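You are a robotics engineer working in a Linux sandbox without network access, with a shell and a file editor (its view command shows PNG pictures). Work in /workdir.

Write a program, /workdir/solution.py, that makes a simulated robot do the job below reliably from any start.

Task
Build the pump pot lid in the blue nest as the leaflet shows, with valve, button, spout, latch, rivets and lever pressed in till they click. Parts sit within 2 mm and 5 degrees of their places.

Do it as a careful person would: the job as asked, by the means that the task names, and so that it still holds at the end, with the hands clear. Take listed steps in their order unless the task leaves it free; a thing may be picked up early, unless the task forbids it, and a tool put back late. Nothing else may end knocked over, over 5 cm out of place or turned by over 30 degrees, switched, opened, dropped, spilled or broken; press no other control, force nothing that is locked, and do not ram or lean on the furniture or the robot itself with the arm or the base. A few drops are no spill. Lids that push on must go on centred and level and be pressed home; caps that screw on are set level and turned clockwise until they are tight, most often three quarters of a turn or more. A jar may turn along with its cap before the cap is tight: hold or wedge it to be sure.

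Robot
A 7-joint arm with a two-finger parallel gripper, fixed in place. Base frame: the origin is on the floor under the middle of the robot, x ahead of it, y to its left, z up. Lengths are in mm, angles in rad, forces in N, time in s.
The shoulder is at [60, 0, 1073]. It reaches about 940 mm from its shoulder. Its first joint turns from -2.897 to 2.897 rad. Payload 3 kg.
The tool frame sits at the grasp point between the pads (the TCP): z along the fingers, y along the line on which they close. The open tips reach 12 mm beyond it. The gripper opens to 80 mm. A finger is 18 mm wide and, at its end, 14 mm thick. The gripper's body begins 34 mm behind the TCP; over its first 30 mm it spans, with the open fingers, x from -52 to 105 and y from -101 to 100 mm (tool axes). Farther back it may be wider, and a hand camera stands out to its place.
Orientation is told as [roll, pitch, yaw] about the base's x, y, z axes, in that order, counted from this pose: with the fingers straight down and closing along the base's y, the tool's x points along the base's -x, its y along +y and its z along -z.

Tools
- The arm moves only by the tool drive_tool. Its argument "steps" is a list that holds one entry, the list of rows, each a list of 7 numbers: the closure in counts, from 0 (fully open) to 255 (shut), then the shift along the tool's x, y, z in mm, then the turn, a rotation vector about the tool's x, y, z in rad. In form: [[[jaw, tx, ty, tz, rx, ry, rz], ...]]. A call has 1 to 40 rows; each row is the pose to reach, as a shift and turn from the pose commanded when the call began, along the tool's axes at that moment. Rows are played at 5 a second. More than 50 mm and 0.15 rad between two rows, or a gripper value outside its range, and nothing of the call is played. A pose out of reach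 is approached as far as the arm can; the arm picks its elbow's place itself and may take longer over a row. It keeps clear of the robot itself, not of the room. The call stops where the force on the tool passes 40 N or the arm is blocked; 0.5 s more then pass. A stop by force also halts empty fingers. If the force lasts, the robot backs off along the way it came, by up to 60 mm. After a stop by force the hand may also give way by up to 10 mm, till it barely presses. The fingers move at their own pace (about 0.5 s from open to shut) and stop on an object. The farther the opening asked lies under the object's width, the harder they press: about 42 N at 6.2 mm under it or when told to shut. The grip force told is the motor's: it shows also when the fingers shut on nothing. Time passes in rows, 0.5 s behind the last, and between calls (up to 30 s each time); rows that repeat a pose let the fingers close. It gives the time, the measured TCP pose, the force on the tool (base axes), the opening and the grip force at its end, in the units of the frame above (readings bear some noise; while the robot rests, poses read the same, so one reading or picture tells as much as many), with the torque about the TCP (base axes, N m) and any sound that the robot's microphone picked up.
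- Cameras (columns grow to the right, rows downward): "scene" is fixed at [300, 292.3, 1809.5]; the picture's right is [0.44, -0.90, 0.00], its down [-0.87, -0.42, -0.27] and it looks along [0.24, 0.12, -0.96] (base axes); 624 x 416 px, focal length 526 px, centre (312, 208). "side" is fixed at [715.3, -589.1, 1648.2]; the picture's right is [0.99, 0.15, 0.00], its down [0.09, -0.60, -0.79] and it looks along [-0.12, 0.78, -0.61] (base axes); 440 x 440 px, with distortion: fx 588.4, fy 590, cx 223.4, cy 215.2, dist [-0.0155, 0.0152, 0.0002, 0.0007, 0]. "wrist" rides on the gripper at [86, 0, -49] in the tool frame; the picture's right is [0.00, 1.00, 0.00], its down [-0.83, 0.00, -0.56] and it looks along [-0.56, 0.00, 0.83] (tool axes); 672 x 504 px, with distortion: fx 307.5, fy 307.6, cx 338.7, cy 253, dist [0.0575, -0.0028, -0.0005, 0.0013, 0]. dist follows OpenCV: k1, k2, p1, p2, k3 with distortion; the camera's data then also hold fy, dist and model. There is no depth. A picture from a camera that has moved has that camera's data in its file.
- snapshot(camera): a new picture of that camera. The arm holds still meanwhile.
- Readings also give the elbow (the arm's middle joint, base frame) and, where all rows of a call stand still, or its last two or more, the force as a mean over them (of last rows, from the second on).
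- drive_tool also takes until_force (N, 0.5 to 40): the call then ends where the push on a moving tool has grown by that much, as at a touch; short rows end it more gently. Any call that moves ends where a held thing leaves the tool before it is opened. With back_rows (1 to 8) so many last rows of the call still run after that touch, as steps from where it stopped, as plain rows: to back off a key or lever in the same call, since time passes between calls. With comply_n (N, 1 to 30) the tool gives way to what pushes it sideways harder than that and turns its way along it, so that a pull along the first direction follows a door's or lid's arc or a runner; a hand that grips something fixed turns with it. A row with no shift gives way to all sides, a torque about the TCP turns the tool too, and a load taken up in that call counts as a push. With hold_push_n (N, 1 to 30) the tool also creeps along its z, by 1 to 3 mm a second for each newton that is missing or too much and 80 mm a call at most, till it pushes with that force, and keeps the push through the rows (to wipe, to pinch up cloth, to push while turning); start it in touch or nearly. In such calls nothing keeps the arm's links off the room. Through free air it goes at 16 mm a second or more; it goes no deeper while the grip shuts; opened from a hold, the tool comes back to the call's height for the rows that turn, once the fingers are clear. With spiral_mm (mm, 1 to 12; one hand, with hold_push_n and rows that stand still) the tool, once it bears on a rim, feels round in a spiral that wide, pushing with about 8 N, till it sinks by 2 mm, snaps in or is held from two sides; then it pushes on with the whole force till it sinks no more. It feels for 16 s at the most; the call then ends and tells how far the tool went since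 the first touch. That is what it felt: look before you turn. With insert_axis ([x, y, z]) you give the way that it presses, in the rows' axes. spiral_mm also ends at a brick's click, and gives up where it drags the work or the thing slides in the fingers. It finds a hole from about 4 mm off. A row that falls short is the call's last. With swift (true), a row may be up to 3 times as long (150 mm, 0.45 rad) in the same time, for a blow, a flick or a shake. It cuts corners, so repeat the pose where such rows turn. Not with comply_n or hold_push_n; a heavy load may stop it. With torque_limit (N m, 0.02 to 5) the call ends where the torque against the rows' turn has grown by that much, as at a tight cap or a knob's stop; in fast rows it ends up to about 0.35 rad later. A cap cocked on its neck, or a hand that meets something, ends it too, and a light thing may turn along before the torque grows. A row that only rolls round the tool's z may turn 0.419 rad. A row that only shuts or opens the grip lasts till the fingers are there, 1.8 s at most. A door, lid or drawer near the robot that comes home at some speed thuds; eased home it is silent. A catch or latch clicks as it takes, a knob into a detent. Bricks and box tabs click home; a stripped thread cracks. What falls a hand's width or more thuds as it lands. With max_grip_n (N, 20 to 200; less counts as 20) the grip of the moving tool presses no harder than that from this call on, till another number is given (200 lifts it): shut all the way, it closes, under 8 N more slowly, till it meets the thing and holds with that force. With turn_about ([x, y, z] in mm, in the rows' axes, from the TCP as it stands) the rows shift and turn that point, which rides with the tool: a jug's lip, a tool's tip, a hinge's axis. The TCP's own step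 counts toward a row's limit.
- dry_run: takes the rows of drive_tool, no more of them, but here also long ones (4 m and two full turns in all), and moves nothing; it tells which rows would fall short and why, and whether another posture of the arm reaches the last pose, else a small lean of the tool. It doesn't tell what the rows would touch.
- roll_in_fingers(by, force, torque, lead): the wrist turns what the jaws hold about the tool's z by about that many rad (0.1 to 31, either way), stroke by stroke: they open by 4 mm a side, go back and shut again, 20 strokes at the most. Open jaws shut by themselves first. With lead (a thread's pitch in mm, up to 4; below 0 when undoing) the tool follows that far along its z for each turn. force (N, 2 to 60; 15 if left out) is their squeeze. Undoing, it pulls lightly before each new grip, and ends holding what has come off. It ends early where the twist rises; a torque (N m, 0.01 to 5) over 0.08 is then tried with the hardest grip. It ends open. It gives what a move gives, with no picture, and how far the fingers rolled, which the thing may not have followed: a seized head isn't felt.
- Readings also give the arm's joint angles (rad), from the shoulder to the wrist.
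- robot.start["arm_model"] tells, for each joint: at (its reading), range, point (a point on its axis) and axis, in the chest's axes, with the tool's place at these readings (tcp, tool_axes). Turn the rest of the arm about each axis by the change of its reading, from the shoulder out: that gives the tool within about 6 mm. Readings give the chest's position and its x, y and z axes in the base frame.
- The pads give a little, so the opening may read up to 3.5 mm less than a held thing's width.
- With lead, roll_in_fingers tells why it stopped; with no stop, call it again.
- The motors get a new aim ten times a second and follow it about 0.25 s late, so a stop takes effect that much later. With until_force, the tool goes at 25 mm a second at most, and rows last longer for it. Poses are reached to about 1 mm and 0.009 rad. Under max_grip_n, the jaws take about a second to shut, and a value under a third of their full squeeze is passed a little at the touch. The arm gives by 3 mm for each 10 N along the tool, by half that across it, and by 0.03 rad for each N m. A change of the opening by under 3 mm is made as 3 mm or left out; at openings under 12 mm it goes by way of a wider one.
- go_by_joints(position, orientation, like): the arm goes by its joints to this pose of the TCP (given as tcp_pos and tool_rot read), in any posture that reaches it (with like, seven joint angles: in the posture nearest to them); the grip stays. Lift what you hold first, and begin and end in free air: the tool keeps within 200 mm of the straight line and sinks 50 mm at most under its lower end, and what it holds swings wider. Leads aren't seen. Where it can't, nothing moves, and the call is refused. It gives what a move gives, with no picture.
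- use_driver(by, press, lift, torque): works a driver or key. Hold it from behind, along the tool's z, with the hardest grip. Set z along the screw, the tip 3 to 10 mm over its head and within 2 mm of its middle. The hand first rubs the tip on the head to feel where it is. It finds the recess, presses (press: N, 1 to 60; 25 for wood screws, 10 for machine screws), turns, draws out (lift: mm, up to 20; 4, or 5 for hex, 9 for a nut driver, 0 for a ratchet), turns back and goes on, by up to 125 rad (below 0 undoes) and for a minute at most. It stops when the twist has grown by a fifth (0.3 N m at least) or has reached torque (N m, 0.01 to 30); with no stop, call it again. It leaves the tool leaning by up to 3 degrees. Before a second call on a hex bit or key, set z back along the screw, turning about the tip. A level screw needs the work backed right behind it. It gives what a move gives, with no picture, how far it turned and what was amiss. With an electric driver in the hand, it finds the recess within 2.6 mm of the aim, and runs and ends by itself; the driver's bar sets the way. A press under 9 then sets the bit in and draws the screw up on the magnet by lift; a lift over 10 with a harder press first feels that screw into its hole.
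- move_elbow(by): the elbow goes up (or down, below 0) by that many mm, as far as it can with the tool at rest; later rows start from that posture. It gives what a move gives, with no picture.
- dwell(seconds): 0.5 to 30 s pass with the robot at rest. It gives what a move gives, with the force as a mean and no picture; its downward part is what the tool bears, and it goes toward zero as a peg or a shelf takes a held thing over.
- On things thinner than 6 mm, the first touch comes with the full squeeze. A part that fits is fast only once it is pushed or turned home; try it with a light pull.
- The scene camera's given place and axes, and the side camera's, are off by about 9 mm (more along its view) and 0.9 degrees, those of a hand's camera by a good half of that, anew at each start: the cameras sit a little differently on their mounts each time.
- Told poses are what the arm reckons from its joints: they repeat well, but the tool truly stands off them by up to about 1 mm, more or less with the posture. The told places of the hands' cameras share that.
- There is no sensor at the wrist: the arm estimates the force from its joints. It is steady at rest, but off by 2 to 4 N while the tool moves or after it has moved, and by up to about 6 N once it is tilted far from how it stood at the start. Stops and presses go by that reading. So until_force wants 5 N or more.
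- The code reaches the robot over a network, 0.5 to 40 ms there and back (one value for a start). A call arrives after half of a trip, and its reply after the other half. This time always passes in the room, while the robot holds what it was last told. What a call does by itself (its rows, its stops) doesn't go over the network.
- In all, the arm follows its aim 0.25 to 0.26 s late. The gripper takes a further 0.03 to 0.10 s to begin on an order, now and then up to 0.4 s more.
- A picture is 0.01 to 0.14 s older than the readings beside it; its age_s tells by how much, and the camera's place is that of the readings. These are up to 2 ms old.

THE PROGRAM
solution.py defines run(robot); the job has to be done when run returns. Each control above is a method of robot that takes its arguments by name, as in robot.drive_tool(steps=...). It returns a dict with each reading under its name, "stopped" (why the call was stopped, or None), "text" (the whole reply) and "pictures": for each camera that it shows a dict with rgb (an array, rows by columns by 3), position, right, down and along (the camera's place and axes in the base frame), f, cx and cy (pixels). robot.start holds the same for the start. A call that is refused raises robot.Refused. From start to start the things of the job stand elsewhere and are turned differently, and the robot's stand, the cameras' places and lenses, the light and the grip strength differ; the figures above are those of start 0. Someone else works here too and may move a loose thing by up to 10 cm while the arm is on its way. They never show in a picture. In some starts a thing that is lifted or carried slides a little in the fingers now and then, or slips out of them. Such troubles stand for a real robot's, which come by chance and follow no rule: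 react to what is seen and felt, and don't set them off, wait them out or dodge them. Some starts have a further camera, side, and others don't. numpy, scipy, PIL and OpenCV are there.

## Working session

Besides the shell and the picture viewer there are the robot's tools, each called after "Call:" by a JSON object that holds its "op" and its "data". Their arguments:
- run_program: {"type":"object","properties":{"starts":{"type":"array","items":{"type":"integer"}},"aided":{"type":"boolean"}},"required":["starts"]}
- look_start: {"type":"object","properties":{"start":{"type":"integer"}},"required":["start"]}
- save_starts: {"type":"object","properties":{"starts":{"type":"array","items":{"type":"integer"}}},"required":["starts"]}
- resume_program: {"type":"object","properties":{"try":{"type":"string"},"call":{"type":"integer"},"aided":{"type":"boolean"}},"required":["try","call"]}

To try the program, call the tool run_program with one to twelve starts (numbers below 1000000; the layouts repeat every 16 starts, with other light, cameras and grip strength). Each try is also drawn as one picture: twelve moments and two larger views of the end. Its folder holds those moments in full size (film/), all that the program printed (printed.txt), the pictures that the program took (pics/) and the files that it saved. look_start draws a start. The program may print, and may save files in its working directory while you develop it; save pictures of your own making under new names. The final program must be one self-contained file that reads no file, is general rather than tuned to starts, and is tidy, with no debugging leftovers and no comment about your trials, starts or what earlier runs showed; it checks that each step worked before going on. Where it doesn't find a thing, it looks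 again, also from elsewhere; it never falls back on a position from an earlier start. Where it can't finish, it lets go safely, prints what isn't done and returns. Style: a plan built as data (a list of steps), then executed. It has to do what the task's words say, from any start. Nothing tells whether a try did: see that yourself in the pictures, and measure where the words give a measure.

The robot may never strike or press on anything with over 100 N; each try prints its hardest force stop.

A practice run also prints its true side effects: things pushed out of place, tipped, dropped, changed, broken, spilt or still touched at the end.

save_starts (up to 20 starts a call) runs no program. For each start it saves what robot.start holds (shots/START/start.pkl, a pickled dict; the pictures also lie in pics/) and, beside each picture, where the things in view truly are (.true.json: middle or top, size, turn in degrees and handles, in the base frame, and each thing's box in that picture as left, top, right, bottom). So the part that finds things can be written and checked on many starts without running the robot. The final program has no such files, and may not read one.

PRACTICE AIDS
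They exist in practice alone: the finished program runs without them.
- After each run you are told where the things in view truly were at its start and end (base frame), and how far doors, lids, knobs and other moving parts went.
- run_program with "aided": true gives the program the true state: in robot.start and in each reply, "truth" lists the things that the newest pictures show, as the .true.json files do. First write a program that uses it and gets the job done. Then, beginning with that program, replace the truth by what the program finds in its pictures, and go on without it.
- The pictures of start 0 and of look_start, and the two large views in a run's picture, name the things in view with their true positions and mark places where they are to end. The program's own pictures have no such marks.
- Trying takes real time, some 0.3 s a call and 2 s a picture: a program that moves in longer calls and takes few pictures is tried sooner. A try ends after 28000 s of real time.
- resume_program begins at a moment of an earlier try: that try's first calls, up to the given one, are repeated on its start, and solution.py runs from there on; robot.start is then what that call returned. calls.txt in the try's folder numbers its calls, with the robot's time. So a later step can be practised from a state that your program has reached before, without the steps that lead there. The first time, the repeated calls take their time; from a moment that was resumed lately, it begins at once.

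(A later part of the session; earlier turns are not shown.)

Call:
{"op": "run_program", "data": {"starts": [86,87,88,89,90,91]}}

```text
start 86: the program ran to its end; ended at 1303 s after 1101 calls; force stops 0; side effects: none; picture: runs/040_start86/film.png
truly, at the start (base frame, mm): black lid housing middle [283.0, 602.0, 779.0], turned -146.0 degrees; large steel spring middle [184.0, 549.0, 766.0], turned 58.0 degrees; white pump bellows middle [274.0, 434.0, 770.0], turned -119.0 degrees; blue lid cover middle [635.0, 377.0, 764.0], turned -44.0 degrees; green air valve middle [493.0, 317.0, 781.0], turned -45.0 degrees; grey pump button middle [144.0, 672.0, 764.0], turned 82.0 degrees; chrome spout middle [391.0, 312.0, 761.0], turned -50.0 degrees; red thumb latch middle [496.0, 399.0, 757.0], turned 74.0 degrees; white push rivet middle [452.0, 623.0, 756.0], turned 75.0 degrees; white push rivet middle [568.0, 500.0, 756.0], turned -171.0 degrees; white push rivet middle [629.0, 168.0, 756.0], turned -134.0 degrees; yellow lock lever middle [524.0, 285.0, 783.0], turned -45.0 degrees
truly, at the end (base frame, mm): black lid housing middle [424.0, 482.0, 791.0], turned -45.0 degrees; large steel spring middle [434.0, 492.0, 796.0], turned 57.0 degrees; white pump bellows middle [434.0, 492.0, 800.0], turned -103.0 degrees; blue lid cover middle [434.0, 491.0, 827.0], turned -44.0 degrees; green air valve middle [434.0, 492.0, 792.0], turned -50.0 degrees; grey pump button middle [434.0, 492.0, 828.0], turned 94.0 degrees; chrome spout middle [382.0, 439.0, 794.0], turned -45.0 degrees; red thumb latch middle [478.0, 536.0, 809.0], turned -45.0 degrees; white push rivet middle [474.0, 503.0, 822.0], turned -164.0 degrees; white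 push rivet middle [423.0, 451.0, 822.0], turned -103.0 degrees; white push rivet middle [404.0, 521.0, 822.0], turned -104.0 degrees; yellow lock lever middle [459.0, 457.0, 827.0], turned -44.0 degrees; leaflet middle [677.0, 702.0, 883.0], turned -45.0 degrees
Trying again, as the latch slipped out.
Trying again, as the spring slipped out.
Trying again, as the latch slipped out.
The lid is built.

start 87: the program ran to its end; ended at 1313 s after 1065 calls; force stops 0; side effects: none; picture: runs/040_start87/film.png
truly, at the start (base frame, mm): black lid housing middle [253.0, 699.0, 779.0], turned 116.0 degrees; large steel spring middle [398.0, 653.0, 766.0], turned -32.0 degrees; white pump bellows middle [465.0, 572.0, 770.0], turned 22.0 degrees; blue lid cover middle [578.0, 418.0, 764.0], turned -176.0 degrees; green air valve middle [423.0, 317.0, 781.0], turned -45.0 degrees; grey pump button middle [307.0, 308.0, 764.0], turned -43.0 degrees; chrome spout middle [373.0, 233.0, 761.0], turned -102.0 degrees; red thumb latch middle [534.0, 125.0, 757.0], turned -48.0 degrees; white push rivet middle [393.0, 544.0, 764.0], turned 24.0 degrees; white push rivet middle [284.0, 531.0, 756.0], turned -42.0 degrees; white push rivet middle [362.0, 318.0, 756.0], turned -66.0 degrees; yellow lock lever middle [453.0, 285.0, 783.0], turned -45.0 degrees
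truly, at the end (base frame, mm): black lid housing middle [355.0, 481.0, 791.0], turned -45.0 degrees; large steel spring middle [364.0, 490.0, 796.0], turned -35.0 degrees; white pump bellows middle [364.0, 491.0, 800.0], turned 37.0 degrees; blue lid cover middle [364.0, 490.0, 827.0], turned -45.0 degrees; green air valve middle [364.0, 491.0, 792.0], turned -13.0 degrees; grey pump button middle [364.0, 491.0, 828.0], turned -11.0 degrees; chrome spout middle [312.0, 439.0, 794.0], turned -45.0 degrees; red thumb latch middle [409.0, 535.0, 809.0], turned -46.0 degrees; white push rivet middle [353.0, 450.0, 822.0], turned -95.0 degrees; white push rivet middle [335.0, 521.0, 822.0], turned -45.0 degrees; white push rivet middle [405.0, 501.0, 822.0], turned -92.0 degrees; yellow lock lever middle [389.0, 455.0, 827.0], turned -45.0 degrees; leaflet middle [584.0, 696.0, 883.0], turned -44.0 degrees
Trying again, as the spout slipped out.
Trying again, as the spout slipped out.
Trying again, as the button slipped out.
Trying again, as the cover slipped out.
The lid is built.

start 88: the program ran to its end; ended at 1252 s after 1003 calls; force stops 1, the hardest at 41 N; side effects: none; picture: runs/040_start88/film.png
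truly, at the start (base frame, mm): black lid housing middle [260.0, 722.0, 779.0], turned 114.0 degrees; large steel spring middle [246.0, 526.0, 766.0], turned -98.0 degrees; white pump bellows middle [149.0, 554.0, 770.0], turned 20.0 degrees; blue lid cover middle [578.0, 449.0, 764.0], turned 73.0 degrees; green air valve middle [458.0, 352.0, 781.0], turned -45.0 degrees; grey pump button middle [118.0, 653.0, 764.0], turned 77.0 degrees; chrome spout middle [273.0, 435.0, 761.0], turned 110.0 degrees; red thumb latch middle [424.0, 253.0, 757.0], turned 65.0 degrees; white push rivet middle [589.0, 179.0, 756.0], turned 53.0 degrees; white push rivet middle [324.0, 523.0, 764.0], turned 16.0 degrees; white push rivet middle [650.0, 260.0, 756.0], turned 53.0 degrees; yellow lock lever middle [488.0, 320.0, 783.0], turned -45.0 degrees
truly, at the end (base frame, mm): black lid housing middle [391.0, 518.0, 791.0], turned -45.0 degrees; large steel spring middle [400.0, 528.0, 796.0], turned -101.0 degrees; white pump bellows middle [400.0, 528.0, 800.0], turned 15.0 degrees; blue lid cover middle [400.0, 528.0, 827.0], turned -45.0 degrees; green air valve middle [400.0, 527.0, 792.0], turned -23.0 degrees; grey pump button middle [400.0, 528.0, 828.0], turned 75.0 degrees; chrome spout middle [348.0, 476.0, 794.0], turned -46.0 degrees; red thumb latch middle [445.0, 571.0, 809.0], turned -45.0 degrees; white push rivet middle [371.0, 557.0, 822.0], turned -5.0 degrees; white push rivet middle [389.0, 487.0, 822.0], turned -131.0 degrees; white push rivet middle [441.0, 538.0, 822.0], turned -131.0 degrees; yellow lock lever middle [424.0, 492.0, 827.0], turned -45.0 degrees; leaflet middle [617.0, 713.0, 883.0], turned -45.0 degrees
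Trying again, as the latch doesn't go in.
Trying again, as the latch doesn't go in.
Trying again, as the latch doesn't go in.
The lid is built.

start 89: the program ran to its end; ended at 932 s after 795 calls; force stops 1, the hardest at 40 N; side effects: none; picture: runs/040_start89/film.png
truly, at the start (base frame, mm): black lid housing middle [225.0, 744.0, 779.0], turned -161.0 degrees; large steel spring middle [73.0, 667.0, 766.0], turned -62.0 degrees; white pump bellows middle [404.0, 688.0, 770.0], turned -102.0 degrees; blue lid cover middle [671.0, 353.0, 764.0], turned 80.0 degrees; green air valve middle [458.0, 352.0, 781.0], turned -45.0 degrees; grey pump button middle [591.0, 454.0, 764.0], turned -90.0 degrees; chrome spout middle [291.0, 399.0, 761.0], turned -113.0 degrees; red thumb latch middle [331.0, 532.0, 765.0], turned -110.0 degrees; white push rivet middle [503.0, 474.0, 756.0], turned -49.0 degrees; white push rivet middle [194.0, 503.0, 756.0], turned 76.0 degrees; white push rivet middle [417.0, 219.0, 756.0], turned 85.0 degrees; yellow lock lever middle [488.0, 320.0, 783.0], turned -45.0 degrees
truly, at the end (base frame, mm): black lid housing middle [390.0, 518.0, 791.0], turned -44.0 degrees; large steel spring middle [400.0, 528.0, 796.0], turned -62.0 degrees; white pump bellows middle [400.0, 528.0, 800.0], turned -46.0 degrees; blue lid cover middle [399.0, 528.0, 827.0], turned -44.0 degrees; green air valve middle [399.0, 528.0, 792.0], turned -63.0 degrees; grey pump button middle [400.0, 528.0, 828.0], turned -93.0 degrees; chrome spout middle [348.0, 475.0, 794.0], turned -44.0 degrees; red thumb latch middle [443.0, 573.0, 809.0], turned -44.0 degrees; white push rivet middle [369.0, 557.0, 822.0],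 turned -97.0 degrees; white push rivet middle [389.0, 487.0, 822.0], turned -55.0 degrees; white push rivet middle [439.0, 539.0, 822.0], turned 144.0 degrees; yellow lock lever middle [424.0, 493.0, 827.0], turned -47.0 degrees; leaflet middle [610.0, 746.0, 883.0], turned -46.0 degrees
The lid is built.

start 90: the program ran to its end; ended at 1169 s after 923 calls; force stops 0; side effects: none; picture: runs/040_start90/film.png
truly, at the start (base frame, mm): black lid housing middle [352.0, 730.0, 779.0], turned 44.0 degrees; large steel spring middle [144.0, 706.0, 766.0], turned -78.0 degrees; white pump bellows middle [311.0, 608.0, 770.0], turned -117.0 degrees; blue lid cover middle [597.0, 479.0, 764.0], turned -58.0 degrees; green air valve middle [564.0, 387.0, 781.0], turned -45.0 degrees; grey pump button middle [605.0, 630.0, 764.0], turned 144.0 degrees; chrome spout middle [714.0, 377.0, 761.0], turned -54.0 degrees; red thumb latch middle [672.0, 561.0, 757.0], turned -91.0 degrees; white push rivet middle [456.0, 624.0, 756.0], turned -1.0 degrees; white push rivet middle [450.0, 335.0, 756.0], turned -171.0 degrees; white push rivet middle [679.0, 622.0, 756.0], turned -175.0 degrees; yellow lock lever middle [595.0, 355.0, 783.0], turned -45.0 degrees
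truly, at the end (base frame, mm): black lid housing middle [497.0, 553.0, 791.0], turned -44.0 degrees; large steel spring middle [507.0, 562.0, 796.0], turned -103.0 degrees; white pump bellows middle [506.0, 563.0, 800.0], turned -122.0 degrees; blue lid cover middle [506.0, 563.0, 827.0], turned -44.0 degrees; green air valve middle [506.0, 563.0, 792.0], turned -39.0 degrees; grey pump button middle [506.0, 563.0, 828.0], turned 98.0 degrees; chrome spout middle [455.0, 510.0, 794.0], turned -44.0 degrees; red thumb latch middle [550.0, 608.0, 809.0], turned -44.0 degrees; white push rivet middle [546.0, 574.0, 822.0], turned 98.0 degrees; white push rivet middle [496.0, 522.0, 822.0], turned -17.0 degrees; white push rivet middle [476.0, 592.0, 822.0], turned 41.0 degrees; yellow lock lever middle [531.0, 529.0, 827.0], turned -44.0 degrees; leaflet middle [732.0, 783.0, 883.0], turned -42.0 degrees
The lid is built.

start 91: the program ran to its end; ended at 1135 s after 904 calls; force stops 0; side effects: none; picture: runs/040_start91/film.png
truly, at the start (base frame, mm): black lid housing middle [153.0, 774.0, 779.0], turned -15.0 degrees; large steel spring middle [368.0, 737.0, 766.0], turned -105.0 degrees; white pump bellows middle [278.0, 630.0, 770.0], turned -28.0 degrees; blue lid cover middle [693.0, 404.0, 764.0], turned -73.0 degrees; green air valve middle [493.0, 388.0, 781.0], turned -45.0 degrees; grey pump button middle [311.0, 458.0, 764.0], turned 105.0 degrees; chrome spout middle [543.0, 442.0, 761.0], turned 76.0 degrees; red thumb latch middle [549.0, 553.0, 757.0], turned -3.0 degrees; white push rivet middle [593.0, 362.0, 756.0], turned 98.0 degrees; white push rivet middle [450.0, 270.0, 756.0], turned -88.0 degrees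; white push rivet middle [507.0, 517.0, 756.0], turned -171.0 degrees; yellow lock lever middle [524.0, 356.0, 783.0], turned -45.0 degrees
truly, at the end (base frame, mm): black lid housing middle [426.0, 553.0, 791.0], turned -45.0 degrees; large steel spring middle [435.0, 562.0, 796.0], turned -152.0 degrees; white pump bellows middle [436.0, 563.0, 800.0], turned -33.0 degrees; blue lid cover middle [436.0, 562.0, 827.0], turned -45.0 degrees; green air valve middle [436.0, 563.0, 792.0], turned -15.0 degrees; grey pump button middle [436.0, 563.0, 828.0], turned 102.0 degrees; chrome spout middle [384.0, 510.0, 794.0], turned -45.0 degrees; red thumb latch middle [480.0, 607.0, 809.0], turned -45.0 degrees; white push rivet middle [425.0, 522.0, 822.0], turned -64.0 degrees; white push rivet middle [406.0, 592.0, 822.0], turned -103.0 degrees; white push rivet middle [476.0, 573.0, 822.0], turned 175.0 degrees; yellow lock lever middle [461.0, 528.0, 827.0], turned -44.0 degrees; leaflet middle [673.0, 776.0, 883.0], turned -39.0 degrees
Trying again, as the spring slipped out.
Trying again, as the rivet slipped out.
The lid is built.
```

Call:
{"op": "run_program", "data": {"starts": [92,93,94,95]}}

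```text
start 92: the program ran to its end; ended at 1048 s after 883 calls; force stops 0; side effects: none; picture: runs/041_start92/film.png
truly, at the start (base frame, mm): black lid housing middle [485.0, 678.0, 779.0], turned 102.0 degrees; large steel spring middle [416.0, 461.0, 766.0], turned 70.0 degrees; white pump bellows middle [191.0, 650.0, 770.0], turned 174.0 degrees; blue lid cover middle [717.0, 484.0, 764.0], turned 66.0 degrees; green air valve middle [599.0, 352.0, 781.0], turned -45.0 degrees; grey pump button middle [316.0, 544.0, 764.0], turned -119.0 degrees; chrome spout middle [482.0, 335.0, 761.0], turned 112.0 degrees; red thumb latch middle [813.0, 337.0, 757.0], turned -60.0 degrees; white push rivet middle [501.0, 398.0, 756.0], turned -135.0 degrees; white push rivet middle [573.0, 429.0, 756.0], turned -78.0 degrees; white push rivet middle [631.0, 375.0, 756.0], turned -155.0 degrees; yellow lock lever middle [630.0, 320.0, 783.0], turned -45.0 degrees
truly, at the end (base frame, mm): black lid housing middle [532.0, 518.0, 791.0], turned -45.0 degrees; large steel spring middle [542.0, 527.0, 796.0], turned 103.0 degrees; white pump bellows middle [541.0, 527.0, 800.0], turned -172.0 degrees; blue lid cover middle [542.0, 527.0, 827.0], turned -44.0 degrees; green air valve middle [542.0, 527.0, 792.0], turned -4.0 degrees; grey pump button middle [541.0, 527.0, 828.0], turned -124.0 degrees; chrome spout middle [490.0, 475.0, 794.0], turned -45.0 degrees; red thumb latch middle [586.0, 572.0, 809.0], turned -45.0 degrees; white push rivet middle [531.0, 487.0, 822.0], turned 108.0 degrees; white push rivet middle [582.0, 539.0, 822.0], turned -140.0 degrees; white push rivet middle [512.0, 557.0, 822.0], turned -126.0 degrees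; yellow lock lever middle [567.0, 493.0, 827.0], turned -44.0 degrees; leaflet middle [755.0, 745.0, 883.0], turned -46.0 degrees
Trying again, as the latch slipped out.
The lid is built.

start 93: the program ran to its end; ended at 1697 s after 1090 calls; force stops 0; side effects: none; picture: runs/041_start93/film.png
truly, at the start (base frame, mm): black lid housing middle [765.0, 230.0, 779.0], turned -95.0 degrees; large steel spring middle [510.0, -27.0, 766.0], turned 106.0 degrees; white pump bellows middle [574.0, 218.0, 770.0], turned 155.0 degrees; blue lid cover middle [741.0, -84.0, 764.0], turned 149.0 degrees; green air valve middle [623.0, -75.0, 781.0], turned -90.0 degrees; grey pump button middle [823.0, 86.0, 764.0], turned 66.0 degrees; chrome spout middle [701.0, 89.0, 771.0], turned 82.0 degrees; red thumb latch middle [649.0, -303.0, 757.0], turned -7.0 degrees; white push rivet middle [551.0, -120.0, 756.0], turned 94.0 degrees; white push rivet middle [675.0, -249.0, 756.0], turned -10.0 degrees; white push rivet middle [838.0, -42.0, 756.0], turned 85.0 degrees; yellow lock lever middle [622.0, -119.0, 783.0], turned -90.0 degrees
truly, at the end (base frame, mm): black lid housing middle [692.0, 89.0, 791.0], turned -90.0 degrees; large steel spring middle [706.0, 90.0, 796.0], turned 104.0 degrees; white pump bellows middle [705.0, 89.0, 800.0], turned 146.0 degrees; blue lid cover middle [707.0, 89.0, 827.0], turned -90.0 degrees; green air valve middle [706.0, 89.0, 792.0], turned -58.0 degrees; grey pump button middle [705.0, 89.0, 828.0], turned 36.0 degrees; chrome spout middle [632.0, 89.0, 794.0], turned -89.0 degrees; red thumb latch middle [769.0, 89.0, 809.0], turned -90.0 degrees; white push rivet middle [706.0, 131.0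, 822.0], turned -64.0 degrees; white push rivet middle [742.0, 68.0, 822.0], turned 150.0 degrees; white push rivet middle [669.0, 68.0, 822.0], turned -135.0 degrees; yellow lock lever middle [699.0, 47.0, 827.0], turned -90.0 degrees; leaflet middle [999.0, 99.0, 883.0], turned -97.0 degrees
Trying again, as the latch isn't where it was.
Trying again, as the spout isn't where it was.
The lid is built.

start 94: the program ran to its end; ended at 1330 s after 1021 calls; force stops 0; side effects: none; picture: runs/041_start94/film.png
truly, at the start (base frame, mm): black lid housing middle [206.0, 796.0, 779.0], turned -167.0 degrees; large steel spring middle [400.0, 436.0, 766.0], turned 35.0 degrees; white pump bellows middle [532.0, 733.0, 770.0], turned -115.0 degrees; blue lid cover middle [783.0, 481.0, 764.0], turned -44.0 degrees; green air valve middle [529.0, 423.0, 781.0], turned -45.0 degrees; grey pump button middle [370.0, 719.0, 764.0], turned -2.0 degrees; chrome spout middle [672.0, 345.0, 761.0], turned -106.0 degrees; red thumb latch middle [601.0, 573.0, 757.0], turned -87.0 degrees; white push rivet middle [639.0, 395.0, 756.0], turned 75.0 degrees; white push rivet middle [413.0, 599.0, 764.0], turned -127.0 degrees; white push rivet middle [608.0, 667.0, 756.0], turned -143.0 degrees; yellow lock lever middle [559.0, 391.0, 783.0], turned -45.0 degrees
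truly, at the end (base frame, mm): black lid housing middle [462.0, 588.0, 791.0], turned -45.0 degrees; large steel spring middle [472.0, 598.0, 796.0], turned 33.0 degrees; white pump bellows middle [471.0, 598.0, 800.0], turned 160.0 degrees; blue lid cover middle [472.0, 599.0, 827.0], turned -44.0 degrees; green air valve middle [471.0, 598.0, 792.0], turned -65.0 degrees; grey pump button middle [471.0, 598.0, 828.0], turned 73.0 degrees; chrome spout middle [419.0, 546.0, 794.0], turned -45.0 degrees; red thumb latch middle [515.0, 643.0, 809.0], turned -45.0 degrees; white push rivet middle [441.0, 628.0, 822.0], turned -177.0 degrees; white push rivet middle [512.0, 609.0, 822.0], turned 46.0 degrees; white push rivet middle [460.0, 557.0, 822.0], turned 159.0 degrees; yellow lock lever middle [497.0, 564.0, 827.0], turned -43.0 degrees; leaflet middle [688.0, 814.0, 883.0], turned -48.0 degrees
Trying again, as the latch slipped out.
Trying again, as the rivet slipped out.
The lid is built.

start 95: the program ran to its end; ended at 1067 s after 916 calls; force stops 1, the hardest at 43 N; side effects: none; picture: runs/041_start95/film.png
truly, at the start (base frame, mm): black lid housing middle [120.0, 760.0, 779.0], turned 84.0 degrees; large steel spring middle [391.0, 587.0, 766.0], turned 40.0 degrees; white pump bellows middle [258.0, 547.0, 770.0], turned 137.0 degrees; blue lid cover middle [668.0, 302.0, 764.0], turned 93.0 degrees; green air valve middle [494.0, 317.0, 781.0], turned -45.0 degrees; grey pump button middle [387.0, 334.0, 764.0], turned -121.0 degrees; chrome spout middle [443.0, 244.0, 761.0], turned 136.0 degrees; red thumb latch middle [603.0, 405.0, 757.0], turned 113.0 degrees; white push rivet middle [323.0, 566.0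, 756.0], turned -73.0 degrees; white push rivet middle [453.0, 416.0, 759.0], turned -7.0 degrees; white push rivet middle [545.0, 486.0, 756.0], turned -54.0 degrees; yellow lock lever middle [524.0, 285.0, 783.0], turned -45.0 degrees
truly, at the end (base frame, mm): black lid housing middle [426.0, 482.0, 791.0], turned -45.0 degrees; large steel spring middle [436.0, 491.0, 796.0], turned -26.0 degrees; white pump bellows middle [435.0, 491.0, 800.0], turned 134.0 degrees; blue lid cover middle [436.0, 491.0, 827.0], turned -45.0 degrees; green air valve middle [436.0, 491.0, 792.0], turned -19.0 degrees; grey pump button middle [435.0, 491.0, 828.0], turned -127.0 degrees; chrome spout middle [384.0, 440.0, 794.0], turned -45.0 degrees; red thumb latch middle [480.0, 536.0, 809.0], turned -44.0 degrees; white push rivet middle [476.0, 502.0, 822.0], turned 173.0 degrees; white push rivet middle [425.0, 451.0, 822.0], turned -57.0 degrees; white push rivet middle [406.0, 521.0, 822.0], turned 111.0 degrees; yellow lock lever middle [461.0, 457.0, 827.0], turned -45.0 degrees; leaflet middle [652.0, 699.0, 883.0], turned -30.0 degrees
The lid is built.
```

View /workdir/runs/041_start93/film.png

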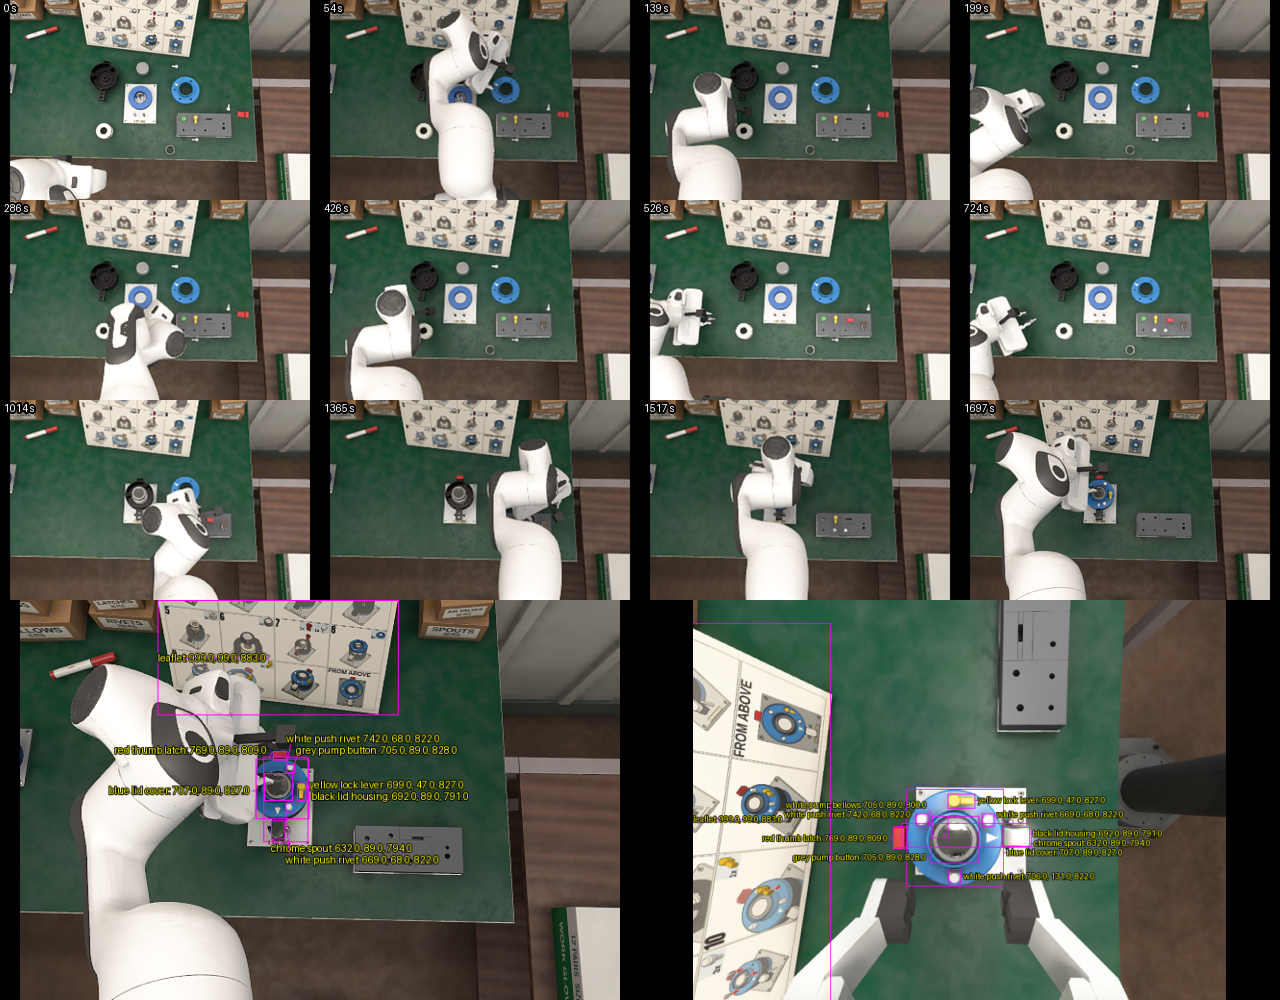

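```bash
cd /workdir/runs; cat 039_*/printed.txt 040_*/printed.txt 041_*/printed.txt | sed -E 's/the (housing|valve|spring|bellows|button|latch|spout|cover|rivet|lever) (slipped|isn)/the X \2/' | sort | uniq -c; grep -l slipped 039_*/printed.txt 040_*/printed.txt 041_*/printed.txt | wc -l; md5sum ../solution.py 039_*/solution.py 040_*/solution.py 041_*/solution.py | cut -c1-32 | sort | uniq -c; grep -nE "open\(|pickle|truth|dbg" ../solution.py
```

```text
     16 The lid is built.
      3 Trying again, as the X isn't where it was.
     18 Trying again, as the X slipped out.
      1 Trying again, as the cover sits askew in the fingers.
      4 Trying again, as the latch doesn't go in.
7
     17 5fdab81b08a6cc582f1001b37c9c9fae
```

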